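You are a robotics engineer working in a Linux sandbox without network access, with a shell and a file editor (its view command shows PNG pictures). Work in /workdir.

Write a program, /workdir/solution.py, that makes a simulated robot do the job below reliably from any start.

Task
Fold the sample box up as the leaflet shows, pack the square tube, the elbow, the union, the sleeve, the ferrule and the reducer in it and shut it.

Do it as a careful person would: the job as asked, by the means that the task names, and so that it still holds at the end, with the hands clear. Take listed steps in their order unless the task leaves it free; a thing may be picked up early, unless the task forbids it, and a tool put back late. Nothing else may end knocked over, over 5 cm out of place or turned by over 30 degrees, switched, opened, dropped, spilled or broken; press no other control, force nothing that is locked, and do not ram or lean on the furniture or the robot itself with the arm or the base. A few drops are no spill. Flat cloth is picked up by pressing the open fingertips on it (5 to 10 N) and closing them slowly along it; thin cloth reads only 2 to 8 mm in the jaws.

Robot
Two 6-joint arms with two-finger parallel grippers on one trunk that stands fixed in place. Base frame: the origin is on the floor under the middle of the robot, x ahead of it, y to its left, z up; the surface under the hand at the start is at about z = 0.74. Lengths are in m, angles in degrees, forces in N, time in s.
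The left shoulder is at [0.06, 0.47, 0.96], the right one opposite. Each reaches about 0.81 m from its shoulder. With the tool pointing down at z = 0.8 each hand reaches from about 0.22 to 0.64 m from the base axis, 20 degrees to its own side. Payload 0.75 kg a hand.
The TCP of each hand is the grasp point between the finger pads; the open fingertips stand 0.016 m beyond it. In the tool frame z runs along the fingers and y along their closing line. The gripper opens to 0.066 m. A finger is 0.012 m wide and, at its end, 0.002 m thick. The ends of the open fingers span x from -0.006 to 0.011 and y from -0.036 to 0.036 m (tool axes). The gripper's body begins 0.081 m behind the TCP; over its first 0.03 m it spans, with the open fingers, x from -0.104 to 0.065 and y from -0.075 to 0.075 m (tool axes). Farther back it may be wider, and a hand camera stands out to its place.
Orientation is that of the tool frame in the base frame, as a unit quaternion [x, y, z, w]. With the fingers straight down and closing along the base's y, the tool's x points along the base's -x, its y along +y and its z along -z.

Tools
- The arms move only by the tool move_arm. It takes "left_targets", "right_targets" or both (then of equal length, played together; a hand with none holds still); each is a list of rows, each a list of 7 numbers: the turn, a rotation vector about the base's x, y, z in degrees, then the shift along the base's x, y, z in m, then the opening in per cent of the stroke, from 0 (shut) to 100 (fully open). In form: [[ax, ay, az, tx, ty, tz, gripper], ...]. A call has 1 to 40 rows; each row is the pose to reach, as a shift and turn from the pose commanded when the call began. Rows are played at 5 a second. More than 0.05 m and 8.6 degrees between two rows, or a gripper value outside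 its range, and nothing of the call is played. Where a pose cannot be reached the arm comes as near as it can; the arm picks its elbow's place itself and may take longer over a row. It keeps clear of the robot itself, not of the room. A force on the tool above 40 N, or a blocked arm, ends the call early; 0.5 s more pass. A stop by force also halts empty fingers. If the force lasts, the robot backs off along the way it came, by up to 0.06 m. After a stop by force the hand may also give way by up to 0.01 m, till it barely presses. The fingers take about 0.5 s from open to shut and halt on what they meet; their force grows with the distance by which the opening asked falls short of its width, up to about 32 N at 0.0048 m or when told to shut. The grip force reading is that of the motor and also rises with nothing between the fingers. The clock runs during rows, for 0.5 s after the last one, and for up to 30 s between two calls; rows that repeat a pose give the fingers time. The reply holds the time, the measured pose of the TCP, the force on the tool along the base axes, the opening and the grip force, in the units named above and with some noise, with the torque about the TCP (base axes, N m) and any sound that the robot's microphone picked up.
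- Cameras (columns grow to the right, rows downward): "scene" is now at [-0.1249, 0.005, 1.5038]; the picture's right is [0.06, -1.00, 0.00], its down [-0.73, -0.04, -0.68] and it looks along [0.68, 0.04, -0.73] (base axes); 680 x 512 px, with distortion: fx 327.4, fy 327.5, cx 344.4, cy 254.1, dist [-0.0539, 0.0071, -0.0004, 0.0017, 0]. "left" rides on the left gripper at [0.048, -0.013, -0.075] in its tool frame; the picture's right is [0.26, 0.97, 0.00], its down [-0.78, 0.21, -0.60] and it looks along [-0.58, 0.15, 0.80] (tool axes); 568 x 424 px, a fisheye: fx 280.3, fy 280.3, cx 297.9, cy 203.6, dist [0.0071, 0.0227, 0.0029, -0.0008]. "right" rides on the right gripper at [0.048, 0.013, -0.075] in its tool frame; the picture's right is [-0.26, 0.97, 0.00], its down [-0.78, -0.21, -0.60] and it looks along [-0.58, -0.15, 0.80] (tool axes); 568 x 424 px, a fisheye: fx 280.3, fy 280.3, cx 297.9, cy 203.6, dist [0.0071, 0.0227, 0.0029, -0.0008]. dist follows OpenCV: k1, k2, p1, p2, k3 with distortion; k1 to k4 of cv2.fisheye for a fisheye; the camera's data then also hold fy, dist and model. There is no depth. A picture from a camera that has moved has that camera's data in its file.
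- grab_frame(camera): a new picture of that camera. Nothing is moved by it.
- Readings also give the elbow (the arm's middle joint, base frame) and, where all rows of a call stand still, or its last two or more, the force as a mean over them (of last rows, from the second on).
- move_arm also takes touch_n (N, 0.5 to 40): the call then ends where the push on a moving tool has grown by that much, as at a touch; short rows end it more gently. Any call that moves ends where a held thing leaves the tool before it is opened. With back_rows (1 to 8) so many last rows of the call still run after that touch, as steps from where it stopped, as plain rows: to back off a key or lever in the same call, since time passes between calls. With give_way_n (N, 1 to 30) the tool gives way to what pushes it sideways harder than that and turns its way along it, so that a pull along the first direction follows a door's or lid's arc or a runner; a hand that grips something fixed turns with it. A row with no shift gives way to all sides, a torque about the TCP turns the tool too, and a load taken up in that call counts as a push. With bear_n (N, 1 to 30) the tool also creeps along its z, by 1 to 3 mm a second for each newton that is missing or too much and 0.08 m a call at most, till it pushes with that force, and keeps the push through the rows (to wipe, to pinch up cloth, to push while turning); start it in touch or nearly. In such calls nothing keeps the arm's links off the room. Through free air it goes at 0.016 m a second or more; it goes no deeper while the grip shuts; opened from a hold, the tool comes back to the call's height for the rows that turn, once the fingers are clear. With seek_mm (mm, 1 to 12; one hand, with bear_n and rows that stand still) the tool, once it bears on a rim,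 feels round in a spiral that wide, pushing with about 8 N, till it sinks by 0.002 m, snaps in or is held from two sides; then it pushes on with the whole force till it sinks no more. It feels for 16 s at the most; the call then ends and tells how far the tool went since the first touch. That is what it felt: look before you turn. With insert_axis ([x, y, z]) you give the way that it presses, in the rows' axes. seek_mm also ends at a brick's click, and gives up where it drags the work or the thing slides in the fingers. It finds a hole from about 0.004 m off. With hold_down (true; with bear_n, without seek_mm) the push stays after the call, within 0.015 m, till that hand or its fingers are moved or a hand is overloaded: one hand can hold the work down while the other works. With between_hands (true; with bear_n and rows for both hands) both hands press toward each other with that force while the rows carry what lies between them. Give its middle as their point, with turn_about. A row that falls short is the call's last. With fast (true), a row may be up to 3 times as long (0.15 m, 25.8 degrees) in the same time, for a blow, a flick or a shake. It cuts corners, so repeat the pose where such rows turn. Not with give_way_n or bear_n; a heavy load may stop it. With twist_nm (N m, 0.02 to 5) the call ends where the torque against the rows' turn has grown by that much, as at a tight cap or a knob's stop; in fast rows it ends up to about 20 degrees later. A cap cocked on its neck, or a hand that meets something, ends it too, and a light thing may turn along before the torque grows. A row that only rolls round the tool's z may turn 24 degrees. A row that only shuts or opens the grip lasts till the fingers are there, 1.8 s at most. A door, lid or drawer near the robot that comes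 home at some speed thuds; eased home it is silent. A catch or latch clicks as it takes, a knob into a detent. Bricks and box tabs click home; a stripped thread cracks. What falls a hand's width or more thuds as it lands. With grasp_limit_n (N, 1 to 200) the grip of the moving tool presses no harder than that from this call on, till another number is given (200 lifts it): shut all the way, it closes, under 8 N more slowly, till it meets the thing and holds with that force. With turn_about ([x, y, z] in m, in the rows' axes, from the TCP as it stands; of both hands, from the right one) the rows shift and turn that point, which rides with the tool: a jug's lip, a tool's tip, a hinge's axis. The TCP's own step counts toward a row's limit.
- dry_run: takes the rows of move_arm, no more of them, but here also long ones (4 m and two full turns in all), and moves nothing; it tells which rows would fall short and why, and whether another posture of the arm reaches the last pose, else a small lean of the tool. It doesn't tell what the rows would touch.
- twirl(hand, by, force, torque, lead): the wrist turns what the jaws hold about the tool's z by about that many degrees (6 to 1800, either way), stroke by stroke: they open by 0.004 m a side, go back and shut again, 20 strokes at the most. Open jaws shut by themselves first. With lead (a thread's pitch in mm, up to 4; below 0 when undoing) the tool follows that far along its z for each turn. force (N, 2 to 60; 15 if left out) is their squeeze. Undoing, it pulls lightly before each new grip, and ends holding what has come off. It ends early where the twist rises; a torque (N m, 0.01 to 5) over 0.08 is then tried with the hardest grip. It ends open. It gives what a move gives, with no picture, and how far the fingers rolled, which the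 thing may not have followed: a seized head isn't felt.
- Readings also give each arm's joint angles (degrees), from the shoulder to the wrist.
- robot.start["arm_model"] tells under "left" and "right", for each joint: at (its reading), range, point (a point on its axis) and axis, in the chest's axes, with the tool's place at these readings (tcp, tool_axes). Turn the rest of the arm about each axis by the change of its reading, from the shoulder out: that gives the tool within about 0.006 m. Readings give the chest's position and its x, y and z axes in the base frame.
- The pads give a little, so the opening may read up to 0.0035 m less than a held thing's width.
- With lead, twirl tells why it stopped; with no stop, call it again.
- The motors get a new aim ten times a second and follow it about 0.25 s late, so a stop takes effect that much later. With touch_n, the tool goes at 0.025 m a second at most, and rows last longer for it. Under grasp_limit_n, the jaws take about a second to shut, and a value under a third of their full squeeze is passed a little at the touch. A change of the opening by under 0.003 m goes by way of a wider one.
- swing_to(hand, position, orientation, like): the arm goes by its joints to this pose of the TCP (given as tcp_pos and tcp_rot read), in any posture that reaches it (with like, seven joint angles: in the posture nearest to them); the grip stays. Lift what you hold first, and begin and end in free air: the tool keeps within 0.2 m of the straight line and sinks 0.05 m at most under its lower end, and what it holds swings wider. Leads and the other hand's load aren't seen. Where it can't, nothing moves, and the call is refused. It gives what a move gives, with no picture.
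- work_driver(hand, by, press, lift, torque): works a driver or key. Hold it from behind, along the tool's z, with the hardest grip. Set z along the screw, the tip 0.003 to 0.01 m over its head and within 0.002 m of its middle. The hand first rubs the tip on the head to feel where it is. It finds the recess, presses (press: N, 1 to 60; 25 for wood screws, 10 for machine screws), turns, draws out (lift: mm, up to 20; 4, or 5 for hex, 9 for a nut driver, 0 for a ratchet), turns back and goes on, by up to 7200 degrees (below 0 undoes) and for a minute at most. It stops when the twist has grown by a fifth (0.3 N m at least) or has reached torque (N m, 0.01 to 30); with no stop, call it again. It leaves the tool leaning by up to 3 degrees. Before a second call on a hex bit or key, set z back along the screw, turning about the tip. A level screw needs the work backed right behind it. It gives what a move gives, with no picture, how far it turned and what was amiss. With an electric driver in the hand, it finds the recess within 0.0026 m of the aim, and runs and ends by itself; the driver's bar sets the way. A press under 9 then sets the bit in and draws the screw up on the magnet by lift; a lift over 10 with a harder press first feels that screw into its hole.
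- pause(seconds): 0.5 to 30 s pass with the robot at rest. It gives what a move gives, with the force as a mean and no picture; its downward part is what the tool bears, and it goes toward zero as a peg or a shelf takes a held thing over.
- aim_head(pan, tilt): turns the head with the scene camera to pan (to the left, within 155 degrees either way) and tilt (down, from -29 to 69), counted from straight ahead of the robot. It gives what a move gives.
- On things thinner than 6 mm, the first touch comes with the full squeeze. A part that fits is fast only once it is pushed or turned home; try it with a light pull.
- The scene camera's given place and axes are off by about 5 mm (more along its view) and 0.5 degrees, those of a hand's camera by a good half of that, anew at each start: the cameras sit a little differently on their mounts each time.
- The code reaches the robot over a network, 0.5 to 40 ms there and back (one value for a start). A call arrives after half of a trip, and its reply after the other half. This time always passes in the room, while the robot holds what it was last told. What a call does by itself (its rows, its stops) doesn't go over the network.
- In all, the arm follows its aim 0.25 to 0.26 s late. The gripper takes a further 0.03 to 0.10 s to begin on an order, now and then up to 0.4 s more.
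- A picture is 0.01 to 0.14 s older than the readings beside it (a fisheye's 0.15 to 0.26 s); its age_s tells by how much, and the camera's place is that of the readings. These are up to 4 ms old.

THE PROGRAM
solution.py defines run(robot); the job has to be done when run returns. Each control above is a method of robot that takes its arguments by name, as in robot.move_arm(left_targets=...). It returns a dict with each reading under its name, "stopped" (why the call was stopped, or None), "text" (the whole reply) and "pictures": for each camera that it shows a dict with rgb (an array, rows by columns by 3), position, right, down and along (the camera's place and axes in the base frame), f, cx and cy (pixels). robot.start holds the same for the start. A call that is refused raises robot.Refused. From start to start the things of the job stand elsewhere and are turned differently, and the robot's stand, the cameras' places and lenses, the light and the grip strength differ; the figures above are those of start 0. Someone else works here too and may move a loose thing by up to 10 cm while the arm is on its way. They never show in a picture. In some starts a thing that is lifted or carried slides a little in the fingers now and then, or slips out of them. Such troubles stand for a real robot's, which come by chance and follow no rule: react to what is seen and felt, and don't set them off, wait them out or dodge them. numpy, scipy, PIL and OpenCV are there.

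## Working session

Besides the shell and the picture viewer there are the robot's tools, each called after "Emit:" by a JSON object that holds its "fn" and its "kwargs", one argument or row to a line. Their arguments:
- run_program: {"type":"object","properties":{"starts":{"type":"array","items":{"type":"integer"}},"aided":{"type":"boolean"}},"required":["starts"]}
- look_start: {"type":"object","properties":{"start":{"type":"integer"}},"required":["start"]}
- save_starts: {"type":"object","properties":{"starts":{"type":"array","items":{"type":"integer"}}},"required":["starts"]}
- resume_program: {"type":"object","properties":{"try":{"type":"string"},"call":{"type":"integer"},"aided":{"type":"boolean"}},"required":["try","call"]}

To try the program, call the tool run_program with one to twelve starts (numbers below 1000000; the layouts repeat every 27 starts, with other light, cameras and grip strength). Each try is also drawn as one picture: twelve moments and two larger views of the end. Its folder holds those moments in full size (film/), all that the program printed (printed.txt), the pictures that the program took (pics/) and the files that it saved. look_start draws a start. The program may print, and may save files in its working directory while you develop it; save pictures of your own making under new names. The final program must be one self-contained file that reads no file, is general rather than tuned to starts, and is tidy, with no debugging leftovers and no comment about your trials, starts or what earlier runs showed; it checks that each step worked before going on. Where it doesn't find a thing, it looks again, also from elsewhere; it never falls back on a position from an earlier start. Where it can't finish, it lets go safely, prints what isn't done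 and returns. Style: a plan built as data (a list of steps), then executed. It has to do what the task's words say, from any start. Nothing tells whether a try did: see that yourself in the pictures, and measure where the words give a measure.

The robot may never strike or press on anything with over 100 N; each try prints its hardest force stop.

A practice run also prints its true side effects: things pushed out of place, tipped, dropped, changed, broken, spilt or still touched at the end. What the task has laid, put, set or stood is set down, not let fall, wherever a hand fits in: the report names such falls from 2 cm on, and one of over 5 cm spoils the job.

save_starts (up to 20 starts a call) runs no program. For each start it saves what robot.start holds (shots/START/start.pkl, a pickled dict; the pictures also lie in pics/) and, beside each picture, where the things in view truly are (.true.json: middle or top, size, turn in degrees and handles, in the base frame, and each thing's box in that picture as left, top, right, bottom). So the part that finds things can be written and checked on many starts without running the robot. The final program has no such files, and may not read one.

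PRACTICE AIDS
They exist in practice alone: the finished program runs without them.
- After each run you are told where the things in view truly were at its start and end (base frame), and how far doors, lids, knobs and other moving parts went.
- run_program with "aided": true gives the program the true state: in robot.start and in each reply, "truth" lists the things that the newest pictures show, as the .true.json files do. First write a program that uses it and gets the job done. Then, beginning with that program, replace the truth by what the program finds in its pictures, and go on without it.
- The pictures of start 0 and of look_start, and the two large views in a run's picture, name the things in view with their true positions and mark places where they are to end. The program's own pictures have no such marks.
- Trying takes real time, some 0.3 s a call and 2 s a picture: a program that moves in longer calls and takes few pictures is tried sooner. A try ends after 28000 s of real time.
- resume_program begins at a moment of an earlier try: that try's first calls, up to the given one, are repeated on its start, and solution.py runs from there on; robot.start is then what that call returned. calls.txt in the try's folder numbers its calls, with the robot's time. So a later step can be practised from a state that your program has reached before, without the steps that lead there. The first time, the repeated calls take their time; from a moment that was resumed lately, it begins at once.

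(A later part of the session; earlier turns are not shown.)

```bash
cd /workdir && cat tools/build.py; ls exp | tail -30; cat src/b_arm.py; ls src tools
```

```text
import glob,sys
s=''.join(open(f).read() for f in sorted(glob.glob('/workdir/src/[a-y]_*.py')))
if len(sys.argv)>1:
    s+=open('/workdir/tools/dev.py').read()+open(sys.argv[1]).read()
else: s+=open('/workdir/src/z_run.py').read()
open('/workdir/solution.py','w').write(s); compile(s,'solution.py','exec')
e1.py
e10.py
e11.py
e12.py
e13.py
e14.py
e15.py
e16.py
e2.py
e3.py
e4.py
e5.py
e6.py
e7.py
e8.py
e9.py
f15.py
full.py
r.py
s.py
trial.py
w.py


# ---------------------------------------------------------------- arms

JOINTS = [0, 1, 3, 4, 5, 6]
STROKE = 0.066
FULL_SQUEEZE = 200
TIP = np.array([0.003, 0.0, 0.0168])
MOUNTS = {"left": frame((0.0482, -0.0127, -0.0748), rot((-0.5439, -0.4181, 1.2644))),
          "right": frame((0.0482, 0.0128, -0.0742), rot((-0.4481, -0.5825, 1.7594)))}
FINGER = np.array([(0.008, 0.0, 0.0168), (-0.0019, 0.0, 0.0169), (-0.0273, 0.0069, -0.055), (0.0165, 0.0199, -0.025),
                   (0.008, 0.0024, 0.0168), (-0.0019, 0.002, 0.0169), (-0.013, 0.02, -0.025), (-0.028, 0.026, -0.055),
                   (0.028, 0.0069, -0.042), (0.028, 0.026, -0.042), (0.028, 0.0069, -0.055), (0.028, 0.026, -0.06),
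                   (-0.02, 0.008, -0.081), (0.02, 0.008, -0.081), (-0.02, 0.03, -0.081), (0.02, 0.03, -0.081)])
STIFFNESS = np.array([110.0, 265.0, 227.0, 15.0, 37.0, 10.0])


class Arm:
    """Kinematics of one arm, its calibration and the play that friction leaves in its joints."""

    def __init__(self, start, side):
        model = start["arm_model"][side]
        self.side = side
        self.sign = 1 if side == "left" else -1
        self.zero = np.radians(np.array(model["at"])[JOINTS])
        self.limits = np.radians(np.array(model["range"])[JOINTS])
        self.pivots = np.array(model["point"])[JOINTS] + start["chest position"]
        self.axes = unit(np.array(model["axis"])[JOINTS])
        self.home = frame(np.add(model["tcp"], start["chest position"]),
                          Rotation.from_matrix(np.array(model["tool_axes"]).T).as_matrix())
        self.shoulder = self.pivots[1]
        self.offsets = np.zeros(6)
        self.mount = MOUNTS[side]
        self.way = np.zeros(6)
        self.opening = STROKE
        self.push = np.zeros(3)
        self.read(start)
        self.order = self.reading.copy()
        self.goal, self.aim, self.lost = self.pose, self.q, False

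    def chain(self, q):
        """The flange pose at these joint angles, with each joint's axis and a point on it."""
        axes, place = np.eye(3), np.zeros(3)
        lines, points = [], []
        for axis, pivot, angle in zip(self.axes, self.pivots, q - self.zero):
            lines.append(axes @ axis)
            points.append(axes @ pivot + place)
            step = rot(axis * angle)
            place = place + axes @ (pivot - step @ pivot)
            axes = axes @ step
        return frame(place, axes) @ self.home, np.array(lines), np.array(points)

    def jacobian(self, q):
        pose, lines, points = self.chain(q)
        return pose, np.vstack([np.cross(lines, pose[:3, 3] - points).T, lines.T])

    def invert(self, target, q, rounds=40, damping=2e-6):
        """Joint angles near q that bring the flange to the target, and the error that is left."""
        for _ in range(rounds):
            pose, jacobian = self.jacobian(q)
            error = np.r_[target[:3, 3] - pose[:3, 3], 0.2 * rotvec(target[:3, :3] @ pose[:3, :3].T)]
            if np.linalg.norm(error) < 3e-5:
                break
            jacobian[3:] *= 0.2
            step = jacobian.T @ np.linalg.solve(jacobian @ jacobian.T + damping * np.eye(6), error)
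            q = np.clip(q + step * min(1.0, 0.3 / np.abs(step).max()), *self.limits.T)
        return q, np.linalg.norm(error)

    def true_pose(self, q):
        return self.chain(q + self.offsets)[0]

    def solve(self, pose, q):
        """Joint readings at which the fingers truly stand at this pose."""
        q, error = self.invert(pose, q + self.offsets)
        return q - self.offsets, error

    def read(self, reply):
        self.reading = frame(reply[self.side + "_tcp_pos"], Rotation.from_quat(reply[self.side + "_tcp_rot"]).as_matrix())
        rough = np.radians(np.array(reply[self.side + "_joint angles"])[JOINTS])
        self.q = self.invert(self.reading, rough, 2, 2e-3)[0]
        self.gap, self.grip = reply[self.side + "_finger_gap"], reply[self.side + "_finger_force"]
        self.force = np.array(reply[self.side + "_ft_force"])

    @property
    def pose(self):
        return self.true_pose(self.q)

    def lag(self, q):
        """How far each joint sags under the arm's weight, and how far friction makes it trail its order."""
        pose, lines, points = self.chain(q)
        hand = pose[:3, 3] - 0.1 * pose[:3, 2]
        arm_lever = np.cross(0.3 * points[2] + 0.35 * points[4] + 0.35 * hand - points[1], lines[1])[2]
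        hand_lever = np.cross(hand - points[4], lines[4])[2]
        return (np.radians([0, 3.6 * arm_lever, 0.33, 0, 2.8 * hand_lever, 0]),
                np.radians([0.14, 0.4 + 1.9 * arm_lever, 0.38, 0.12, 0.22, 0.14]))

    def orders(self, path, pushes):
        """Poses to command so that the joints, lagging by their play, follow a path of joint angles."""
        poses = []
        for q, push in zip(path, pushes):
            aim = q + self.jacobian(q)[1][:3].T @ push / STIFFNESS
            moved = np.abs(aim - self.aim) > np.radians(0.06)
            self.way, self.aim = np.where(moved, np.sign(aim - self.aim), self.way), np.where(moved, aim, self.aim)
            sag, play = self.lag(q)
            poses.append(self.chain(aim + self.way * play - sag)[0])
        return poses

    def postures(self, pose):
        """The sets of joint readings that reach a pose, elbow up."""
        wrist = pose[:3, 3] - 0.2 * pose[:3, 2] - self.shoulder
        swing = -self.sign * np.arctan2(wrist[1], wrist[0])
        first = self.solve(pose, self.q)
        found = [first[0]] if first[1] < 3e-4 else []
        for roll, pitch, spin in ((0, 1, 0), (0, 1, 2.2), (0, 1, -2.2), (1.5, 1, -1.5), (-1.5, 1, 1.5), (0, -0.5, 1), (0, -0.5, -1)):
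            if found:
                break
            q, error = self.solve(pose, np.array([swing, 0.5, 1.5, roll, pitch, spin]))
            found += [q] * bool(error < 3e-4)
        for q in found[:1]:
            flipped = q + self.offsets
            flipped[3:] = flipped[3] + np.pi, -flipped[4], flipped[5] + np.pi
            flipped[[3, 5]] = (flipped[[3, 5]] + np.pi) % (2 * np.pi) - np.pi
            other, error = self.solve(pose, flipped - self.offsets)
            found += [other] * bool(error < 3e-4)
        return found


def finger_points(gap):
    """The corners of both fingers in the tool's frame."""
    return np.array([(FINGER + (0, gap / 2, 0)) * (1, side, 1) for side in (-1, 1)])


def hand_blocks(gap):
    """The hand as blocks in the tool's frame, each by two opposite corners."""
    return np.array([[(-0.033, -0.075, -0.115), (0.033, 0.075, -0.081)], [(-0.104, -0.022, -0.135), (-0.04, 0.022, -0.085)],
                     [(0.03, -0.025, -0.1), (0.065, 0.025, -0.07)], [(-0.03, -0.03, -0.24), (0.03, 0.03, -0.12)],
                     [(-0.028, -gap / 2 - 0.027, -0.081), (0.028, gap / 2 + 0.027, -0.04)],
                     [(-0.01, -gap / 2 - 0.012, -0.04), (0.014, gap / 2 + 0.012, 0.017)]])


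def hand_points(gap):
    grid = np.array(np.meshgrid(*[np.linspace(0, 1, 5)] * 3)).reshape(3, -1).T
    return np.vstack([low + grid * (high - low) for low, high in hand_blocks(gap)])


def hand_skin(gap):
    """Points on the tapering fingers and on the corners of the hand's body, in the tool's frame."""
    fingers = [(x, side * (gap / 2 + y), TIP[2] - back) for back in np.arange(0, 0.057, 0.008) for side in (-1, 1)
               for y in (0, 0.002 + 0.43 * back) for x in np.linspace(-0.002 - 0.35 * back, 0.008 + 0.34 * back, 3)]
    return np.vstack([fingers, hand_points(gap)[:375:4]])


def hand_distance(points, pose, gap):
    """How near some points come to a hand."""
    local, blocks = apply(inverse(pose), points)[:, None], hand_blocks(gap)
    return np.linalg.norm(np.maximum(np.maximum(blocks[:, 0] - local, local - blocks[:, 1]), 0), axis=2).min()


def fit_mount(pictures, side):
    """Where the hand's camera sits on the tool, from the outline of the open fingertips."""
    light = np.exp(np.percentile([picture.light for picture in pictures], 75, axis=0))
    places, ways = [], []
    for sign, corners in zip((-1, 1), finger_points(STROKE)):
        for first, second, count, sense in ((4, 3, 14, -1), (0, 1, 6, 1), (1, 2, 18, 1)):
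            for share in np.linspace(0.12, 0.8, count):
                places.append(corners[first] + share * (corners[second] - corners[first]))
                ways.append((corners[second] - corners[first]) * sign * sense)
    places, ways = np.array(places), np.array(ways)

    def pixels(shift, points):
        return pictures[0].lens(apply(inverse(MOUNTS[side]), points - shift))

    shift = np.zeros(3)
    for span in (32, 24, 16, 10, 6, 3):
        spots = pixels(shift, places)
        across = unit((pixels(shift, places + 1e-3 * ways) - spots) @ [[0, 1], [-1, 0]])
        steps = np.arange(-span - 2, span + 2.01, 0.25)
        profile = pictures[0].sample(light, spots[:, None] + across[:, None] * steps[:, None])
        rise = (profile[:, 12:-4] - profile[:, 4:-12]) * (profile[:, :-16] < 0.7 * profile[:, 16:])
        found = spots + across * steps[8:-8][rise.argmax(1)][:, None]
        clear = rise.max(1) > 15
        shift = least_squares(lambda s: np.r_[((pixels(s, places) - found) * across).sum(1) * clear, s / 0.01],
                              shift, x_scale=0.001, loss="cauchy", f_scale=span / 5).x
    return frame(shift) @ MOUNTS[side]
src:
a_geom.py
b_arm.py
c_box.py
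d_rig.py
e_calib.py
f_parts.py
f_track.py
g_job.py
h_pack.py
y_plan.py
z_run.py

tools:
ba.py
build.py
cam.py
dev.py
ed.py
flat.py
fric.py
kin.py
kp.py
lib.py
lint.py
mont.py
off.py
resid.py
slots.py
```

```bash
cd /workdir && cat tools/dev.py; cat tools/off.py; cat /tmp/o1.py; ls runs/095_start1026/pics | tail -40 | tr '\n' ' '
```

```text
# ---- development helpers
import pickle, os, sys, time
from PIL import Image, ImageDraw
np.set_printoptions(precision=1, suppress=True, linewidth=200)
class Spy:
    def __init__(s, robot):
        s.r = robot; s.start = robot.start; s.Refused = robot.Refused; s.n = 0; s.truth = {}; s.log = []; s.pics = []; s.t = 0
    def __getattr__(s, name):
        if name.startswith('__'): raise AttributeError(name)
        def call(**k):
            s.n += 1
            r = getattr(s.r, name)(**k)
            s.t = r.get('time', s.t)
            for t in r.get('truth', []) or []: s.truth[t['name'].replace('sample box ', '')] = dict(t, call=s.n)
            known = ('stops so far','time','left_','right_','chest','head pan','left joints allow','right joints allow')
            extra = [l for l in r['text'].splitlines() if not l.startswith(known)] if name != 'grab_frame' else []
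            new={k:v for k,v in r.items() if k not in s.start and 'joints allow' not in k and 'stop' not in k and k not in ('truth','left_mean force','right_mean force','pictures','heard','taken')}
            if new: print('   new',s.n,str(new)[:200])
            if extra or r['stopped']: print(f'  [{s.n} {name}]', ' '.join(extra).replace('; the commanded pose is now the measured one','').replace('(the readings are from after the stop)','')[:200],file=open('log.txt','a'))
            s.log.append((s.n, name, k, {a: b for a, b in r.items() if a not in ('pictures', 'text')}))
            return r
        return call
    def tr(s):
        b = s.truth.get('sample box', {})
        return f"box {b.get('centre')} {b.get('yaw')} t{b.get('tilt')} " + ' '.join(f"{n}={t['now']:.0f}" for n, t in sorted(s.truth.items()) if 'now' in t and t['call'] >= s.n - 3 and abs(t['now']) > .5)
def save(name, obj, spy):
    rig = obj if isinstance(obj, Rig) else obj.rig
    r = rig.robot; rig.robot = None
    def plain(o, top=False):
        if isinstance(o, np.ndarray): return o
        if isinstance(o, Arm) and not top: return ('__arm__', o.side)
        if isinstance(o, Rig): return ('__obj__', 'Rig', {k: {s: plain(a, True) for s, a in v.items()} if k == 'arms' else plain(v) for k, v in o.__dict__.items()})
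        if type(o).__module__ == Rig.__module__ and not callable(o): return ('__obj__', type(o).__name__, {k: plain(v) for k, v in o.__dict__.items()})
        if isinstance(o, dict): return {k: plain(v) for k, v in o.items()}
        if isinstance(o, list): return [plain(v) for v in o]
        return o
    pickle.dump((plain(obj), spy.n), open(f'{name}.pkl', 'wb')); rig.robot = r
def load(path, spy=None):
    def back(o):
        if isinstance(o, tuple) and len(o) == 3 and isinstance(o[0], str) and o[0] == '__obj__':
            x = object.__new__(globals()[{'Job':'Packer'}.get(o[1],o[1])]); x.__dict__.update({k: back(v) for k, v in o[2].items()}); return x
        if isinstance(o, dict): return {k: back(v) for k, v in o.items()}
        if isinstance(o, list): return [back(v) for v in o]
        return o
    o, n = pickle.load(open(path, 'rb')); o = back(o)
    (o if isinstance(o, Rig) else o.rig).robot = spy
    for k, v in o.__dict__.items():
        if isinstance(v, tuple) and len(v) == 2 and isinstance(v[0], str) and v[0] == '__arm__': o.__dict__[k] = o.rig.arms[v[1]]
    if spy: spy.n = n
    o.__dict__.setdefault('packed',{}); o.__dict__.setdefault('missed',[])
    (o if isinstance(o, Rig) else o.rig).__dict__.setdefault('clicks',0); (o if isinstance(o, Rig) else o.rig).__dict__.setdefault('squeeze',200); (o if isinstance(o, Rig) else o.rig).__dict__.setdefault('casts',{})
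    for a in (o if isinstance(o, Rig) else o.rig).arms.values(): a.__dict__.setdefault('lost',False); a.__dict__.setdefault('aim',a.q)
    if spy and os.path.basename(os.getcwd())!='workdir':
        rig=o if isinstance(o, Rig) else o.rig
        for a in rig.arms.values(): rig.command(a,a.order,a.q)
    return o
def overlay(pic, box, name, crop=None, scale=2):
    im = Image.fromarray(pic.rgb).resize((pic.rgb.shape[1] * scale, pic.rgb.shape[0] * scale), Image.BICUBIC); d = ImageDraw.Draw(im)
    if box is not None:
        m = match_edges(pic, box, 2); fr = np.array(list(box.frames().values()))[m[0]]
        for u, v in (pic.project(np.einsum('nij,nj->ni', fr[:, :3, :3], m[1]) + fr[:, :3, 3]) + .5) * scale - .5: d.ellipse([u - .7, v - .7, u + .7, v + .7], fill=(0, 255, 255))
    if pic.fisheye: im = im.rotate(180)
    elif box is not None:
        u, v = pic.project(apply(box.pose, [0, .04, .03])) * scale; im = im.crop((u - 150 * scale, v - 112 * scale, u + 150 * scale, v + 112 * scale))
    im.save(name)
def watch(rig):
    from scipy.spatial import cKDTree
    play=Rig.play
    def checked(self,tracks,rest=1,**k):
        for a,rows in tracks.items():
            o=[b for b in self.arms.values() if b is not a][0]; w=[]
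            q=np.degrees([r[0]+a.offsets for r in rows])
            P=[apply(a.true_pose(r[0]),hand_points(r[1])) for r in rows]
            if np.abs(q[:,4]).min()<10 or q[:,4].min()<0: w.append(f'q5 {q[:,4].min():.0f}..{q[:,4].max():.0f} q4 {q[:,3].min():.0f}..{q[:,3].max():.0f}')
            if o not in tracks:
                d=self.room(a,rows)
                if d<.012: w.append(f'hands {d:.3f}')
            P=np.vstack(P); d=np.hypot(np.maximum(P[:,0]-.17,0),np.maximum(P[:,2]-.83,0)).min()
            if d<.017: w.append(f'plate {d:.3f}')
            if w and not QUIET: print('   !',self.robot.n+1,a.side,w,[f.name for f in __import__('traceback').extract_stack()[-4:-1]])
        return play(self,tracks,rest,**k)
    Rig.play=checked
def short(n): return n.replace('right ','R').replace('left ','L').replace(' wall','').replace('wall ','').replace('lid ','').replace('front ear','fe').replace('back ear','be')
def mine(n): return short({'+':'right ','-':'left '}.get(n[-1],'')+n.rstrip('+-'))
def report(job,tag):
    spy=job.rig.robot; b=spy.truth.get('sample box',{}); T=job.box.pose
    tr={short(n):t['now'] for n,t in spy.truth.items() if 'now' in t and t['call']>=spy.n-2}
    s=' '.join(f"{mine(n)} {a:.0f}/{tr[mine(n)]:.0f}" if mine(n) in tr else f"{mine(n)} {a:.0f}" for n,a in job.box.angles.items() if (abs(a)>3 or abs(tr.get(mine(n),0))>3) and (mine(n) not in MUTE or abs(a-tr.get(mine(n),a))>6))
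    print(f"{spy.n} {tag}: box {T[0,3]*1000:.0f} {T[1,3]*1000:.0f} {bearing(T[:3,0]):.1f}"+(f" / {b['centre'][0]*1000:.0f} {b['centre'][1]*1000:.0f} {b['yaw']:.0f} t{b['tilt']}" if b else '')+' | '+s)
MUTE=set(); LEAST=[3]
def probe(job,tag,cams=('scene','left','right')):
    for c in cams: job.rig.look(c)
    spy=job.rig.robot; b=spy.truth.get('sample box',{})
    print(f"{spy.n} ~{tag}",*[round(c*1000) for c in b.get('centre',[])[:2]],b.get('yaw'),f"t{b.get('tilt')}",' '.join(f"{short(n)} {t['now']:.{int(LEAST[0]<1)}f}" for n,t in spy.truth.items() if 'now' in t and t['call']>spy.n-len(cams) and abs(t["now"])>LEAST[0] and short(n) not in MUTE),*[f"{a.side[0]} d{((a.pose-a.goal)[:3,3]*1000).round().astype(int).tolist()} F{a.force.round().astype(int).tolist()} g{a.gap*1000:.0f}" for a in job.rig.arms.values() if a.side[0] not in MUTE])
Job.probe=probe
LOG=[]; QUIET=[1]
def say(job,s): LOG.append(s)
KEEP={}
def seen(job,pics,box,share,folds):
    spy=job.rig.robot; tr={short(n):t['now'] for n,t in spy.truth.items() if 'now' in t and t['call']>spy.n-3}
    V=(dict(n=spy.n,pics=[pack_pic(p) for p in pics],guess=(job.box.pose,dict(job.box.angles)),fit=(box.pose,dict(box.angles)),truth={n:tr[mine(n)] for n in box.angles if mine(n) in tr},folds=folds,box=spy.truth.get('sample box'),hands=[(a.pose,a.gap) for a in job.rig.arms.values()]))
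    pickle.dump(V,open(f'view{spy.n:03d}.pkl','wb'))
    b=spy.truth.get('sample box'); T=box.pose; s=f'[{spy.n} {share:.2f}'
    if b and b['call']>spy.n-3:
        e=np.hypot(*(T[:2,3]-b['centre'][:2]))*1000; a=wrap(bearing(T[:3,0])-b['yaw'])
        if e>9 or abs(a)>2.5 or b['tilt']>1: s+=f' ERR {e:.0f}mm {a:.0f}deg t{b["tilt"]}'
    m=apart(T,job.box.pose)
    if m[0]>.015 or m[1]>5: s+=f' moved {m[0]*1000:.0f} {m[1]:.0f}'
    for n,a in box.angles.items():
        t=V['truth'].get(n)
        if n in folds or (t is not None and (abs(t-a)>7 and n not in ('top','inner') or abs(t-LAST.get(n,0))>8)): s+=f' {mine(n)} {a:.0f}'+(f'/{t:.0f}' if t is not None else '')
    LAST.update(V['truth']); LOG.append(s+']')
LAST={}
FIT=fit_creases
def fit_creases(pics,box,folds,spans):
    r=FIT(pics,box,folds,spans); KEEP.setdefault('fits',[]).append((pics,)+tuple(r)); return r
TRACK=Job.track
def track(job,folds=(),spans=(24,16,10,6,3,2)):
    KEEP['fits']=[]; old=job.box
    try: TRACK(job,folds,spans)
    finally:
        if KEEP['fits']:
            new=job.box; job.box=old; pics,box,share=max(KEEP['fits'],key=lambda f:f[2])
            seen(job,pics,box,share,dict(folds)); job.box=new
            if len(KEEP['fits'])>1: LOG.append('SEARCH')
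Job.track=track
ROCK=Arc.rock
def rock(arc,degrees,*a,**k):
    if degrees==8: LOG.append('L')
    return ROCK(arc,degrees,*a,**k)
Arc.rock=rock
SEAT=Job.seat_tabs
def seat(job,u):
    n=job.rig.robot.n; SEAT(job,u); LOG.append(f'rocks {(job.rig.robot.n-n)//4} clicks {job.rig.clicks}')
Job.seat_tabs=seat
def perr(job,n,pose):
    t=job.rig.robot.truth.get(n)
    if not t: return ''
    d=true_pose(n,t); per=KINDS[n].period; e=np.hypot(*(d-pose)[:2,3])*1000; a=(bearing((inverse(d)@pose)[:3,0])+per/2)%per-per/2 if per else 0
    return f'e{e:.0f}'+(f'/{a:.0f}' if abs(a)>6 else '')+(f' tilt{t["tilt"]:.0f}' if t['tilt']>8 else '')+(' old' if job.rig.robot.n-t['call']>3 else '')
def surveyed(job,sights):
    f=best_sights(sights,job.packed); LOG.append(f'<{job.rig.robot.n} '+' '.join(f"{n[:3]} {max([s for s,p,m in sights if m==n and (n not in f or p is f[n])]+[0]):.2f} "+(perr(job,n,f[n]) if n in f else 'MISS') for n in KINDS if n not in job.packed)+'>')
def sighted(job,n,pic,score,pose,before):
    spy=job.rig.robot; pickle.dump(dict(pic=pack_pic(pic),name=n,pose=pose,before=before,truth=dict(spy.truth),box=(job.box.pose,job.box.angles)),open(f'part{spy.n:03d}.pkl','wb'))
    LOG.append(f'({spy.n} {n[:3]} {score:.2f} d{apart(pose,before)[0]*1000:.0f} {perr(job,n,pose)})')
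BEST=best_sights
def best_sights(sights,packed):
    KEEP['sights']=sights; return BEST(sights,packed)
SURVEY=Packer.survey
def survey(job):
    try: SURVEY(job)
    finally:
        if 'sights' in KEEP: surveyed(job,KEEP['sights'])
Packer.survey=survey
for step in PLAN:
    if step.action is SURVEY: step.action=survey
REFINE=refine_part
def refine_part(pic,kind,before,*a,**k):
    r=REFINE(pic,kind,before,*a,**k); KEEP['part']=(pic,)+tuple(r)+(before,); return r
SIGHT=Packer.sight
def sight(job,arm,name,*a):
    try: return SIGHT(job,arm,name,*a)
    finally: sighted(job,name,*KEEP['part'])
Packer.sight=sight
HOLD=Packer.check_hold
def check_hold(job):
    LOG.append(f'g{job.held[1].gap*1000:.0f}'); HOLD(job)
Packer.check_hold=check_hold
ATTEMPT=Step.attempt
Job.watched=()
def go(job,first=0,last=None,tries=4,onward=False):
    global TRIES; TRIES=tries
    spy=job.rig.robot; att=ATTEMPT
    def attempt(step,job,again):
        try: att(step,job,again)
        finally: print(PLAN.index(step) if step in PLAN else '',spy.n,' '.join(LOG),file=open('log.txt','a')); LOG.clear()
    Step.attempt=attempt
    for i in range(first,len(PLAN) if last is None else last):
        n=[job.named(k,*PLAN[i].arguments[:1] or [0]) for k in PLAN[i].folds][:1]
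        Job.watched=[k for k in spy.truth if n and short(k) in [mine(n[0])]+['inner']*(n[0]=='top')]
        if not carry_out(job,PLAN[i]):
            print('NOT DONE',PLAN[i].title)
            if not onward: return False
            job.let_go(); job.stand_by(job.front,job.rear)
        save(f's{i}_{spy.n}',job,spy)
    print('DONE t',spy.t); return True

def joints(job,a):
    g=a.solve(a.goal,a.q)[0]; c=a.invert(a.order,a.q)[0]
    print('     q',np.degrees(a.q).round().astype(int).tolist(),'q-goal',np.degrees(a.q-g).round(1).tolist(),'q-cmd',np.degrees(a.q-c).round(1).tolist(),'way',a.way.astype(int).tolist())

def pack_pic(p): return dict(png=cv2.imencode('.png',np.ascontiguousarray(p.rgb))[1].tobytes(),pose=p.pose,focal=p.focal,centre=p.centre,dist=p.dist,fisheye=p.fisheye,cast=p.cast)

def true_pose(n,t):
    c=np.array(t['centre']); P=frame((c[0],c[1],TABLE))@turn(Z,t['yaw'])
    if n=='elbow': P=P@turn(Z,45)@frame((0,-.0105,0))
    return P
def part_report(job,n):
    t=job.rig.robot.truth[n]; d=inverse(job.parts[n])@true_pose(n,t)
    print('   ',n,'planned',(apply(inverse(job.box.pose),job.parts[n][:3,3])[:2]*1000).round(),round(bearing(job.parts[n][:3,0])),'true-planned',(true_pose(n,t)-job.parts[n])[:2,3]*1000,round(bearing(d[:3,0])) if KINDS[n].period else '','z',t['centre'][2],'tilt',t['tilt'],'age',job.rig.robot.n-t['call'])
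def stepwise(job,every=1,names=('front wall','wall top','inner wall'),cam=None):
    mv=Rig.move; last=['']
    def move(rig,arm,ways,speed=.06,rest=1):
        for i in range(0,len(ways),every):
            mv(rig,arm,ways[i:i+every],speed,rest)
            rig.look(cam or arm.side); t=rig.robot.truth; sg=np.sign(arm.pose[:3,1]@job.toward(0,-1))
            tips=[(apply(inverse(job.box.pose),apply(arm.pose,TIP+Y*s*sg*arm.gap/2))[1:]*1000).round().astype(int).tolist() for s in (1,-1)]
            print(rig.robot.n,*tips,'d',(job.box.pose[:3,:3].T@(arm.pose-arm.goal)[:3,3]*1000)[1:].round().astype(int).tolist(),*[f"{short(n)[0]}{t[n]['now']:.0f}" for n in names if n in t and t[n]['call']==rig.robot.n],'c'*rig.clicks,file=open('steps.txt','a'))
    Rig.move=move
    return lambda: setattr(Rig,'move',mv)
FEEL=Job.feel
def feel(job,arc,ways,direction):
    h=arc.hinge; c=FEEL(job,arc,ways,direction)
    print(job.rig.robot.n,'z' if direction[2] else 'o',f'{(arc.hinge-h)@direction*1000:.1f}','miss',f'{arc.miss()@arc.out*1000:.1f} {arc.miss()[2]*1000:.1f}','tip',(apply(inverse(job.box.pose),arc.tip+arc.miss())*1000).round(1),f'g{arc.arm.gap*1000:.0f}',arc.arm.force.round(),job.rig.other(arc.arm).force.round(),file=open('feel.txt','a')); return c
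Job.feel=feel
MEET=Job.meet_edge
def meet(job,arc,down):
    m=MEET(job,arc,down)
    if not m: LOG.append('over')
    return m
Job.meet_edge=meet
def trace_moves(job,names,cams=('scene',),cond=lambda:True):
    play=Rig.play
    def p(rig,tracks,*a,**k):
        try: play(rig,tracks,*a,**k)
        finally:
            spy=rig.robot
            for c in cams: rig.look(c if c in('scene','left','right') else getattr(job,c).side)
            t=spy.truth; b=t['sample box']; inv=inverse(job.box.pose); s=f"{spy.n} {sys._getframe(2).f_code.co_name[:6]} z{(b['centre'][2]-TABLE)*1000:.0f} t{b['tilt']} "
            s+=' '.join(f"{short(n)} {t[n]["now"]:.0f}" for n in names if n in t and t[n]['call']>spy.n-len(cams))
            for arm in tracks:
                s+=f" |{'F' if arm is job.front else 'R'} {(apply(inv,apply(arm.pose,TIP))*1000).round().astype(int).tolist()} d{(inv[:3,:3]@(arm.pose-arm.goal)[:3,3]*1000).round().astype(int).tolist()} g{arm.gap*1000:.0f}/{arm.opening*1000:.0f} F{arm.force.round().astype(int).tolist()}"
            print(s,file=open('moves.txt','a'))
    Rig.play=p
    return lambda: setattr(Rig,'play',play)
# offline harness: ideal arms, no pictures
exec(open('/workdir/tools/lib.py').read())
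from scipy.spatial import cKDTree
def load(path):
    def back(o):
        if isinstance(o, tuple) and len(o) == 3 and isinstance(o[0], str) and o[0] == '__obj__':
            x = object.__new__(globals()[o[1]]); x.__dict__.update({k: back(v) for k, v in o[2].items()}); return x
        if isinstance(o, dict): return {k: back(v) for k, v in o.items()}
        if isinstance(o, list): return [back(v) for v in o]
        return o
    o=back(pickle.load(open(path,'rb'))[0])
    for k, v in o.__dict__.items():
        if isinstance(v, tuple) and len(v) == 2 and isinstance(v[0], str) and v[0] == '__arm__': o.__dict__[k] = o.rig.arms[v[1]]
    return o
def dense(box,names=None):
    out={}
    for n,P in box.frames().items():
        if names and not any(n.startswith(k) for k in names): continue
        o=PANELS[n][3][:,:2]; g=np.array(np.meshgrid(np.arange(o[:,0].min(),o[:,0].max()+.002,.004),np.arange(o[:,1].min(),o[:,1].max()+.002,.004))).reshape(2,-1).T
        s=np.roll(o,-1,0)-o; inw=np.column_stack([-s[:,1],s[:,0]]); g=g[(g@inw.T>=(o*inw).sum(1)-1e-6).all(1)]
        out[n]=apply(P,np.column_stack([g,0*g[:,0]]))
    return out
def segdist(p,a,b):
    t=np.clip((p-a)@(b-a)/((b-a)@(b-a)),0,1); return np.linalg.norm(p-a-t[:,None]*(b-a),axis=1).min()
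def hand_dense(gap):
    f=[(x, side * (gap / 2 + y), TIP[2] - back) for back in np.arange(0, 0.057, 0.004) for side in (-1, 1)
               for y in np.linspace(0, 0.002 + 0.43 * back,3) for x in np.linspace(-0.002 - 0.35 * back, 0.008 + 0.34 * back, 4)]
    return np.array(f)
def clearance(job,arm,q,gap,D):
    P=arm.true_pose(q); _,_,pts=arm.chain(q+arm.offsets); res={}
    blocks=hand_blocks(gap)[:5]; F=apply(P,hand_dense(gap))
    for n,(p,tree) in D.items():
        local=apply(inverse(P),p)[:,None]
        d=np.linalg.norm(np.maximum(np.maximum(blocks[:,0]-local,local-blocks[:,1]),0),axis=2).min(0)
        for i in range(5): res[n,'b%d'%i]=d[i]
        res[n,'fing']=tree.query(F)[0].min()
        res[n,'fore']=segdist(p,pts[2],pts[4])-.035
    return res
TRACKS=[]
def ideal(job):
    def play(rig,tracks,rest=1):
        if len(tracks) == 1 and any(not arm.lost and rig.room(arm, rows[1:] or rows) <= 0 for arm, rows in tracks.items()): raise Trouble("the hands would meet")
        for arm,rows in tracks.items():
            TRACKS.append((arm,[(arm.q,arm.opening,0)]+rows,sys._getframe(1).f_code.co_name,job.held and job.held[0]))
            arm.q,arm.opening,arm.push=rows[-1]; arm.gap=max(arm.opening,KINDS[job.held[0]].width if job.held else 0); arm.goal=arm.true_pose(arm.q)
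    Rig.play=play
    Packer.sight=lambda *a: (0,0)
def check(job,limit=.012,names=('lid','wing','flap','back'),verbose=False):
    D={n:(p,cKDTree(p)) for n,p in dense(job.box,names).items() if 'ear' not in n}; worst=1
    for arm,rows,who,held in TRACKS:
        best=(1,)
        for i,(a,b) in enumerate(zip(rows,rows[1:])):
            for s in (.5,1):
                r=clearance(job,arm,a[0]+s*(b[0]-a[0]),max(b[1],KINDS[held].width if held else 0),D); k=min(r,key=r.get)
                best=min(best,(r[k],k,i,len(rows)))
                if verbose and s==1: print('    ',i,arm.true_pose(b[0])[:3,3].round(3),k,round(r[k]*1000))
        if best[0]<limit: print('   ',arm.side,who,held,round(best[0]*1000),*best[1:])
        worst=min(worst,best[0])
    TRACKS.clear(); return worst
exec(open('/workdir/tools/off.py').read())
job=load('runs/089_start24/s17_508.pkl'); ideal(job)
print({n:round(a) for n,a in job.box.angles.items()})
for n in ('elbow','union'):
    try: job.pack(n)
    except Trouble as t: print(t)
    print(n); 
    if n=='union': T=TRACKS[:1]
    check(job,.03)
TRACKS[:]=T; check(job,verbose=True)
234_left.json 234_left.png 235_right.json 235_right.png 251_scene.json 251_scene.png 252_left.json 252_left.png 253_right.json 253_right.png 262_scene.json 262_scene.png 263_left.json 263_left.png 264_right.json 264_right.png 276_scene.json 276_scene.png 277_left.json 277_left.png 278_right.json 278_right.png 284_scene.json 284_scene.png 285_left.json 285_left.png 286_right.json 286_right.png 290_scene.json 290_scene.png 291_left.json 291_left.png 292_right.json 292_right.png 296_scene.json 296_scene.png 297_left.json 297_left.png 298_right.json 298_right.png 
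```

View /workdir/runs/095_start1026/film/08_377s.png

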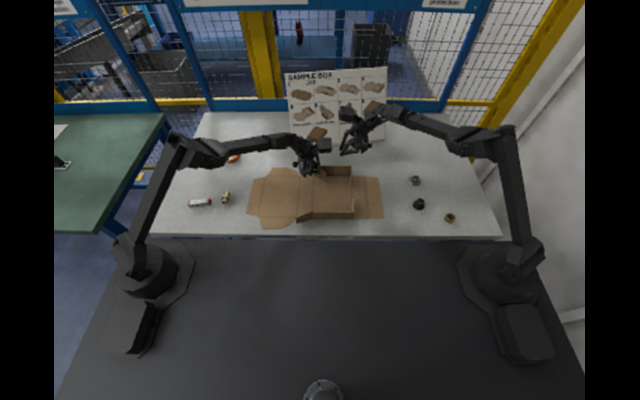

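```bash
cd /workdir && cat tools/lib.py; ls runs | grep -E '^09[34]' | tr '\n' ' '; ls runs/094_start*/ | head -60 | tr '\n' ' '; cat src/f_track.py
```

```text
import glob,pickle,json,os,sys
from PIL import Image,ImageDraw
for f in sorted(glob.glob('/workdir/src/[a-y]_*.py')): exec(compile(open(f).read(),f,'exec'))
np.set_printoptions(precision=4,suppress=True,linewidth=200)
def loadpic(png):
    d=json.load(open(png[:-4]+'.json')); d['rgb']=np.array(Image.open(png).convert('RGB')); p=Picture(d); p.cast=p.table_cast(); return p
def truth(s):
    seen={}
    for c in ['scene','left','right']:
        for t in json.load(open(f'/workdir/shots/{s}/pics/000_{c}.true.json'))['things']: seen.setdefault(t['name'],t)
    return seen
def unpack_pic(d):
    rgb=cv2.imdecode(np.frombuffer(d['png'],np.uint8),1); P=d['pose']
    p=Picture(dict(rgb=rgb,right=P[:3,0],down=P[:3,1],along=P[:3,2],position=P[:3,3],f=d['focal'][0],fy=d['focal'][1],cx=d['centre'][0],cy=d['centre'][1],dist=d['dist'],model='fisheye' if d['fisheye'] else None))
    p.cast=d.get('cast') or p.table_cast()
    dark = p.light < np.percentile(p.light, 90) - 0.95
    dark &= p.warmth < np.median(p.warmth[dark]) + 0.3
    p.hidden = cv2.dilate(cv2.morphologyEx(dark.astype(np.float32), cv2.MORPH_OPEN, np.ones((4, 4))), np.ones((5, 5)))
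    return p
def true_pose(n,t):
    c=np.array(t['centre']); P=frame((c[0],c[1],TABLE))@turn(Z,t['yaw'])
    if n=='elbow': P=P@turn(Z,45)@frame((0,-.0105,0))
    return P
093_start108 093_start109 093_start11 093_start110 093_start111 093_start112 093_start113 093_start115 093_start23 093_start24 093_start26 093_start6 094_start11 094_start116 094_start117 094_start118 094_start120 094_start121 094_start122 094_start123 094_start124 094_start125 094_start126 094_start127 runs/094_start11/: calls.txt feel.txt film film.png log.txt part031.pkl part038.pkl part040.pkl part047.pkl part395.pkl part402.pkl part404.pkl part411.pkl part413.pkl part421.pkl part423.pkl part430.pkl part432.pkl part442.pkl part444.pkl part451.pkl part453.pkl part460.pkl pics printed.txt s0_27.pkl s10_210.pkl s11_242.pkl s12_286.pkl s13_340.pkl s14_359.pkl s15_391.pkl s16_393.pkl s17_411.pkl s18_421.pkl s19_430.pkl s1_29.pkl s20_442.pkl s21_451.pkl s22_460.pkl s23_476.pkl s2_47.pkl s3_88.pkl s4_129.pkl s5_146.pkl s6_156.pkl s7_166.pkl s8_176.pkl s9_200.pkl solution.py view053.pkl view059.pkl view088.pkl view094.pkl view100.pkl view129.pkl view135.pkl view146.pkl view156.pkl 

# ---------------------------------------------------------------- following the box

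def fit_box(pictures, box, doubts, spans):
    """Fits the box's place on the table and its creases to pictures, each of which may be a little off.

    doubts gives for each crease how many degrees it may differ from the angle that the box has now.
    Gives the fitted box and, for each of its edge points in view, whether the pictures confirm it.
    """
    creases, guess = list(doubts), box
    box, size = Box(box.pose, box.angles), 6 + len(doubts)
    prior = 1 / np.r_[1e-4, 1e-4, 0.3, 0.05, 0.05, 1e-5, np.radians(list(doubts.values())),
                      np.tile([0.006] * 3 + [0.002] * 3, len(pictures))] ** 2
    errors = np.zeros((len(pictures), 6))
    for span in spans:
        matches = [match_edges(picture, Box(shifted(box.pose, error), box.angles), span * (1 if picture.fisheye else 0.4) + 1)
                   for picture, error in zip(pictures, errors)]
        for _ in range(3):
            state = np.r_[np.zeros(6), np.radians([box.angles[name] - guess.angles[name] for name in creases]), errors.ravel()]
            information, pull, fits = np.diag(prior), -prior * state, [[False]]
            for index, (picture, match) in enumerate(zip(pictures, matches)):
                if len(match[0]):
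                    misfit, slopes = edge_equations(picture, Box(shifted(box.pose, errors[index]), box.angles), match, creases)
                    weight = match[4] / (1 + (misfit / (0.2 * span + 0.3)) ** 2) / (1 + 0.3 * span)
                    columns = np.r_[:size, size + 6 * index + np.arange(6)]
                    slopes = np.hstack([slopes, slopes[:, :6]])
                    information[np.ix_(columns, columns)] += slopes.T @ (slopes * weight[:, None])
                    pull[columns] += slopes.T @ (weight * misfit)
                    fits.append((np.abs(misfit) < 1.5) & (match[4] > 0))
            step = np.linalg.solve(information, pull)
            box.pose = shifted(box.pose, step[:6] * [0, 0, 1, 1, 1, 0])
            box.angles |= {name: box.angles[name] + np.degrees(change) for name, change in zip(creases, step[6:])}
            errors += step[size:].reshape(-1, 6)
    return box, np.concatenate(fits)


def cover(pictures, box):
    """How many square centimetres of card the box's outline covers in the pictures, less what else it covers."""
    shares, total = np.linspace(0, 0.75, 4)[:, None], 0.0
    rims = [(corners[:, None] + shares * (np.roll(corners, -1, 0) - corners)[:, None]).reshape(-1, 3) for corners in box.corners().values()]
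    for picture in pictures:
        brown = picture.brown[::2, ::2]
        mask = np.zeros(brown.shape, np.uint8)
        for rim in np.split(picture.project(np.vstack(rims)), np.cumsum([len(rim) for rim in rims[:-1]])):
            cv2.fillPoly(mask, [np.round(rim * 8).astype(np.int32)], 1, shift=4)
        total += brown[mask > 0].sum() * (200 * apart(picture.pose, box.pose)[0] / picture.focal[0]) ** 2
    return total


def fit_creases(pictures, box, expected, spans):
    """Fits a box some of whose creases should have gone to new angles, but may have stayed or stopped on the way.

    Gives the box that the pictures bear out best and the share of its edges that they confirm.
    """
    old = {name: box.angles[name] for name in expected}
    guesses = [expected, old, {name: (old[name] + angle) / 2 for name, angle in expected.items()}]
    for angles in guesses[:2]:
        for name in [*expected] * min(len(expected), 2):
            angles = max((angles | {name: angle} for angle in (angles[name], *range(-30 * ("ear" in name), 121, 10))),
                         key=lambda angles: cover(pictures, box.changed(angles)) - abs(angles[name] - expected[name]) / 50)
        guesses.append(angles)
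    fits = []
    for index, angles in enumerate(guesses):
        if all(any(abs(angles[name] - earlier[name]) > 12 for name in angles) for earlier in guesses[:index]):
            fitted, confirmed = fit_box(pictures, box.changed(angles), dict.fromkeys(NAMES[1:], 2.0) | dict.fromkeys(angles, 8.0), spans)
            fits.append((cover(pictures, fitted) + 0.25 * confirmed.sum() - 0.4 * (~confirmed).sum() + 3 * (index == 0), fitted, confirmed.mean()))
    return max(fits, key=lambda fit: fit[0])[1:]
```

```bash
cd /workdir && for d in runs/094_start*; do echo $d; cut -c1-200 $d/log.txt | grep -vE '^(1[6-9]|2[0-2]) ' ; done | head -150
```

```text
runs/094_start11
0 27 
1 29 <29 squ 0.81 e5 elb 1.17 e6 uni 1.05 e5 sle 1.11 e3 fer 1.14 e5 red 1.45 e5>
2 47 (31 sle 1.20 d2 e4) g32 g32 (38 sle 1.26 d1 e5) (40 red 1.40 d2 e4) g41 g41 (47 red 1.55 d1 e6)
3 88 [53 0.86] [59 0.83] L L [88 0.92 Lside 89 Lfe -37 Lbe -39]
4 129 [94 0.91 Lfe -37/-36] [100 0.90] L L [129 0.95 Rside 88 Rfe -30/-29 Rbe -34/-35]
5 146 [135 0.90] [146 0.92 Lfe 91]
6 156 [156 0.91 Rfe 90/90]
7 166 [166 0.91 Lbe 90]
8 176 [176 0.90 Rbe 87/90]
9 200 [189 0.91 front 14/14] [200 0.91 front 7/7 top 53/54]
10 210 [210 0.87 top 81/84]
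  [237 move_arm] heard: click, click
11 242 [215 0.82 Rside 86/85 Lside 84/84 Lfe 92/90 Lbe 91/92] rocks 2 clicks 2 [242 0.89 front 91/90 top 71/91 inner 102/89]
12 286 [248 0.87] L L L [286 0.91 moved 7 6 Lwing 92/92]
13 340 [292 0.89] [298 0.87] [304 0.86] [310 0.88] L L [340 0.89 Rwing 92/92]
14 359 L [359 0.88 flap 52/54]
15 391 [365 0.82] [371 0.80] [382 0.83 ERR 4mm 0deg t3 back 23 lid -4/-0] [391 0.87 back 29 lid 1/2]
23 476 [476 0.84 back 91/88 lid 87/93 flap 89/86]
 476 
 477 
runs/094_start116
0 27 
1 29 <29 squ 0.81 e4 elb 1.18 e7 uni 0.77 e2 sle 1.16 e2 fer 1.15 e4 red 1.43 e4>
2 74 (31 fer 1.21 d1 e4) g24 g24 (38 fer 1.32 d1 e4) (40 sle 1.23 d2 e4) g31 g31 (47 sle 1.27 d1 e5) (49 elb 1.46 d1 e6) g23 g23 (56 elb 1.45 d3 e5) (58 squ 0.92 d3 e3) g19 g19 (65 squ 0.90 d1 e2) (67
3 115 [80 0.85] [86 0.84] L L [115 0.93 Lside 89 Lfe -37 Lbe -38]
4 172 [121 0.90 Lfe -37/-36] [127 0.90] L L L L [172 0.92 Rside 89 Rfe -31/-30 Rbe -35/-36]
5 189 [178 0.89] [189 0.90 Lfe 92]
6 199 [199 0.89 Rfe 91/90 Rbe -28/-21]
  [203 move_arm] stopped in row 21 (right hand): the held thing left the tool
7 211 [211 0.88 Lbe 94]
8 221 [221 0.89 Rbe 89/90]
9 245 [234 0.89 front 14/15] [245 0.91 front 8/8 top 52/58]
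10 255 [255 0.88 top 79/85]
  [271 move_arm] stopped in row 2 (left hand): the held thing left the tool
  [284 move_arm] heard: click, click
11 289 [260 0.82 Rside 87/86 Lside 86/85 Lfe 93/90 Lbe 94/95] rocks 2 clicks 2 [289 0.90 front 91/90 top 58/90 inner 113/89]
12 326 [295 0.85] L L [326 0.91 moved 9 7 Lwing 93/92]
13 368 [332 0.87] [338 0.84] L L [368 0.90 Rwing 92/92]
14 396 [374 0.82] L [396 0.89 flap 55/56]
15 428 [402 0.77] [408 0.77] [419 0.79 ERR 4mm 0deg t4 back 26 lid -6/-0] [428 0.87 back 30 lid 0/2]
23 502 [502 0.83 back 92/88 lid 86/93 flap 89/86]
 502 
 503 
runs/094_start117
0 27 
1 29 <29 squ 0.80 e5 elb 1.22 e8 uni 1.19 e4 sle 1.17 e4 fer 1.25 e7 red 1.60 e3>
2 56 (31 sle 1.26 d1 e5) g31 g31 (38 sle 1.30 d2 e4) (40 red 1.45 d1 e4) g40 g40 (47 red 1.51 d2 e4) (49 squ 0.83 d3 e2) g19 g19 (56 squ 0.92 d2 e3)
3 115 [62 0.86 moved 12 7] [68 0.88] [74 0.88] [80 0.87] [86 0.86] L L [115 0.92 Lside 89 Lfe -38 Lbe -40]
4 156 [121 0.91 Lfe -38/-37] [127 0.89] L L [156 0.93 Rside 88 Rfe -29/-28 Rbe -32/-33]
5 173 [162 0.88] [173 0.90 Lfe 92]
6 183 [183 0.90 Rfe 92/90]
7 193 [193 0.88 Lbe 89]
8 203 [203 0.90 Rbe 88/90]
9 227 [216 0.90 front 12/13] [227 0.91 front 8/7 top 47/53]
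10 237 [237 0.88 top 79/84]
  [263 move_arm] heard: click, click
11 269 [242 0.82 Rside 87/86 Lside 86/86 Lfe 91/90 Lbe 89/90] rocks 2 clicks 2 [269 0.87 front 91/90 top 78/87 inner 99/92]
12 297 [275 0.82] L [297 0.91 Lwing 92]
13 333 [303 0.86 Lwing 92/92] L L [333 0.87 Rwing 93/92]
14 352 L [352 0.87 flap 49/54]
15 384 [358 0.81] [364 0.86] [375 0.85 ERR 1mm -1deg t3 back 21 lid -2/-0] [384 0.85 back 30 lid 3/4]
23 458 [458 0.77 back 91/88 lid 88/94 flap 89/86]
 458 
 459 
runs/094_start118
0 27 
1 29 <29 squ 0.77 e4 elb 1.10 e10 uni 0.97 e9/-6 sle 1.14 e10 fer 1.09 e10 red 1.30 e10>
2 65 (31 fer 1.09 d5 e7) g24 g24 (38 fer 1.10 d3 e8) (40 squ 0.77 d0 e4) g19 g19 (47 squ 1.00 d1 e5) (49 elb 1.42 d3 e7) g23 g23 (56 elb 1.48 d3 e7) (58 uni 1.31 d1 e9) g34 g34 (65 uni 1.00 d1 e11)
3 112 [71 0.83] [77 0.84] [83 0.85] L L [112 0.91 Rside 89 Rfe -38 Rbe -39]
4 161 [118 0.88 Rfe -38/-37] [124 0.87] L L L [161 0.90 Lside 88 Lfe -31/-30 Lbe -34/-35]
5 178 [167 0.85] [178 0.88 Rfe 93]
6 188 [188 0.87 Lfe 88/90 Lbe -28/-26]
  [192 move_arm] stopped in row 21 (left hand): the held thing left the tool
7 200 [200 0.86 Rbe 97]
8 210 [210 0.86 Lbe 91/90]
9 234 [223 0.86 front 15/15] [234 0.88 front 8/7 top 51/56]
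10 244 [244 0.87 top 77/85]
  [260 move_arm] stopped in row 2 (right hand): the held thing left the tool
  [263 move_arm] stopped in row 2 (right hand): the held thing left the tool
  [278 move_arm] heard: click, click
11 284 [249 0.79 Rside 86/86 Rfe 92/92 Rbe 97/96 Lside 86/85] rocks 3 clicks 2 [284 0.88 front 86/90 top 77/88 inner 99/91]
12 336 [290 0.80] L L L L [336 0.90 moved 13 8 Rwing 94/92]
13 379 [342 0.81] [348 0.79] L L [379 0.91 Lwing 93/92]
14 398 L [398 0.87 flap 57/56]
15 430 [404 0.81] [410 0.80] [421 0.75 ERR 6mm 1deg t3 back 22 lid -3/-0 Lfe 82/90] [430 0.84 back 28 lid 4/2 Lfe 83/90]
23 506 [506 0.79 back 95/88 lid 84/94 flap 83/86]
 506 
 507 
runs/094_start120
0 27 
1 29 <29 squ 0.75 e9 elb 1.16 e4 uni 0.90 e9/-7 sle 1.15 e5 fer 1.19 e3 red 1.47 e3>
2 47 (31 red 1.32 d2 e1) g41 g41 (38 red 1.61 d2 e2) (40 fer 1.27 d2 e1) g24 g24 (47 fer 1.36 d2 e1)
3 91 [53 0.84] L L L [91 0.92 moved 14 9 Lside 89 Lfe -38/-38 Lbe -39]
4 132 [97 0.88] [103 0.89] L L [132 0.94 Rside 89 Rfe -30/-29 Rbe -34/-35]
5 149 [138 0.86] [149 0.90 Lfe 91]
6 159 [159 0.89 Rfe 91/91]
7 169 [169 0.88 Lbe 91]
8 179 [179 0.88 Rbe 92/91]
9 203 [192 0.88 front 14/14] [203 0.92 front 7/7 top 54/55]
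10 213 [213 0.87 top 81/85]
  [228 move_arm] stopped in row 3 (left hand): the held thing left the tool
  [238 move_arm] heard: click, click
11 243 [218 0.81 Rside 86/86 Lside 86/86 Lfe 92/90 Lbe 90/91] rocks 1 clicks 2 [243 0.88 front 90/90 top 71/90 inner 102/89]
12 295 [249 0.83] L L L L [295 0.90 moved 14 9 Lwing 92/92]
13 343 [301 0.86] [307 0.85] [313 0.84] L L [343 0.88 moved 18 4 Rwing 93/92]
14 371 [349 0.81] L [371 0.88 flap 53/56]
15 403 [377 0.78] [383 0.80] [394 0.85 ERR 2mm 0deg t3 back 21 lid -2/-0] [403 0.91 back 29 lid 2/3]
23 486 [486 0.77 back 92/88 lid 87/93 flap 90/87]
 486 
 487 
runs/094_start121
0 27 
1 29 <29 squ 0.91 e5 elb 1.17 e2 uni 1.15 e7 sle 1.00 e5 fer 1.12 e5 red 1.57 e4>
2 65 (31 red 1.54 d1 e4) g40 g40 (38 red 1.59 d0 e4) (40 fer 1.33 d1 e6) g24 g24 (47 fer 1.30 d1 e4) (49 sle 1.15 d1 e4) g32 g32 (56 sle 1.26 d2 e4) (58 elb 1.50 d4 e3) g23 g23 (65 elb 1.48 d3 e4)
3 129 [71 0.84] [77 0.88] [83 0.88] L L L L [129 0.92 moved 13 7 Lside 90 Lfe -38 Lbe -39]
4 170 [135 0.89 Lfe -39/-38] [141 0.89] L L [170 0.93 Rside 88 Rfe -30/-29 Rbe -33/-34]
5 187 [176 0.88] [187 0.90 Lfe 93]
6 197 [197 0.89 Rfe 91/90]
  [201 move_arm] stopped in row 22 (right hand): the held thing left the tool
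7 209 [209 0.90 Lbe 93]
8 219 [219 0.89 Rbe 87/90]
9 243 [232 0.90 front 14/14] [243 0.91 front 8/7 top 48/55]
10 253 [253 0.88 top 78/85]
  [280 move_arm] heard: click, click
11 285 [258 0.80 Rside 87/86 Lside 86/86 Lfe 93/91 Lbe 95/95] rocks 2 clicks 2 [285 0.87 front 91/90 top 73/90 inner 100/90]
12 322 [291 0.88] L L [322 0.89 moved 4 5 Lwing 92/92]
13 364 [328 0.86] [334 0.82] L L [364 0.90 Rwing 93/92]
14 392 [370 0.80] L [392 0.89 flap 54/57]
15 424 [398 0.76] [404 0.76] [415 0.82 ERR 5mm 0deg t3 back 23 lid -4/-0] [424 0.87 back 29 lid 0/1]
23 499 [499 0.83 back 91/88 lid 88/94 flap 88/85]
 499 
 500 
runs/094_start122
0 27 
1 29 <29 squ 0.77 e9 elb 1.15 e9 uni 1.23 e5 sle 1.10 e6 fer 1.07 e5 red 1.52 e8>
2 65 (31 fer 1.14 d1 e4) g24 g24 (38 fer 1.09 d3 e4) (40 elb 1.47 d2 e8) g23 g23 (47 elb 1.51 d3 e7) (49 squ 0.79 d5 e5) g19 g19 (56 squ 0.57 d2 e6) (58 uni 1.45 d0 e5) g33 g33 (65 uni 1.57 d1 e6)
3 106 [71 0.87] [77 0.86] L L [106 0.90 Lside 89 Lfe -37 Lbe -39]
4 147 [112 0.88 Lfe -38/-36] [118 0.88] L L [147 0.91 Rside 89 Rfe -31/-30 Rbe -34/-35]
5 164 [153 0.88] [164 0.91 Lfe 95]
6 174 [174 0.89 Rfe 91/90]
  [178 move_arm] stopped in row 22 (right hand): the held thing left the tool
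7 186 [186 0.88 Lbe 93]
8 196 [196 0.90 Rbe 90/91]
9 220 [209 0.90 front 15/15] [220 0.89 front 6/7 top 54/55]
10 230 [230 0.89 top 79/85]
  [246 move_arm] stopped in row 2 (left hand): the held thing left the tool
  [259 move_arm] heard: click, click
11 264 [235 0.85 Rside 87/86 Lside 85/84 Lfe 96/93 Lbe 93/95] rocks 2 clicks 2 [264 0.88 front 91/90 top 76/90 inner 97/90]
12 309 [270 0.85] L L L [309 0.88 moved 8 6 Lwing 92]
```

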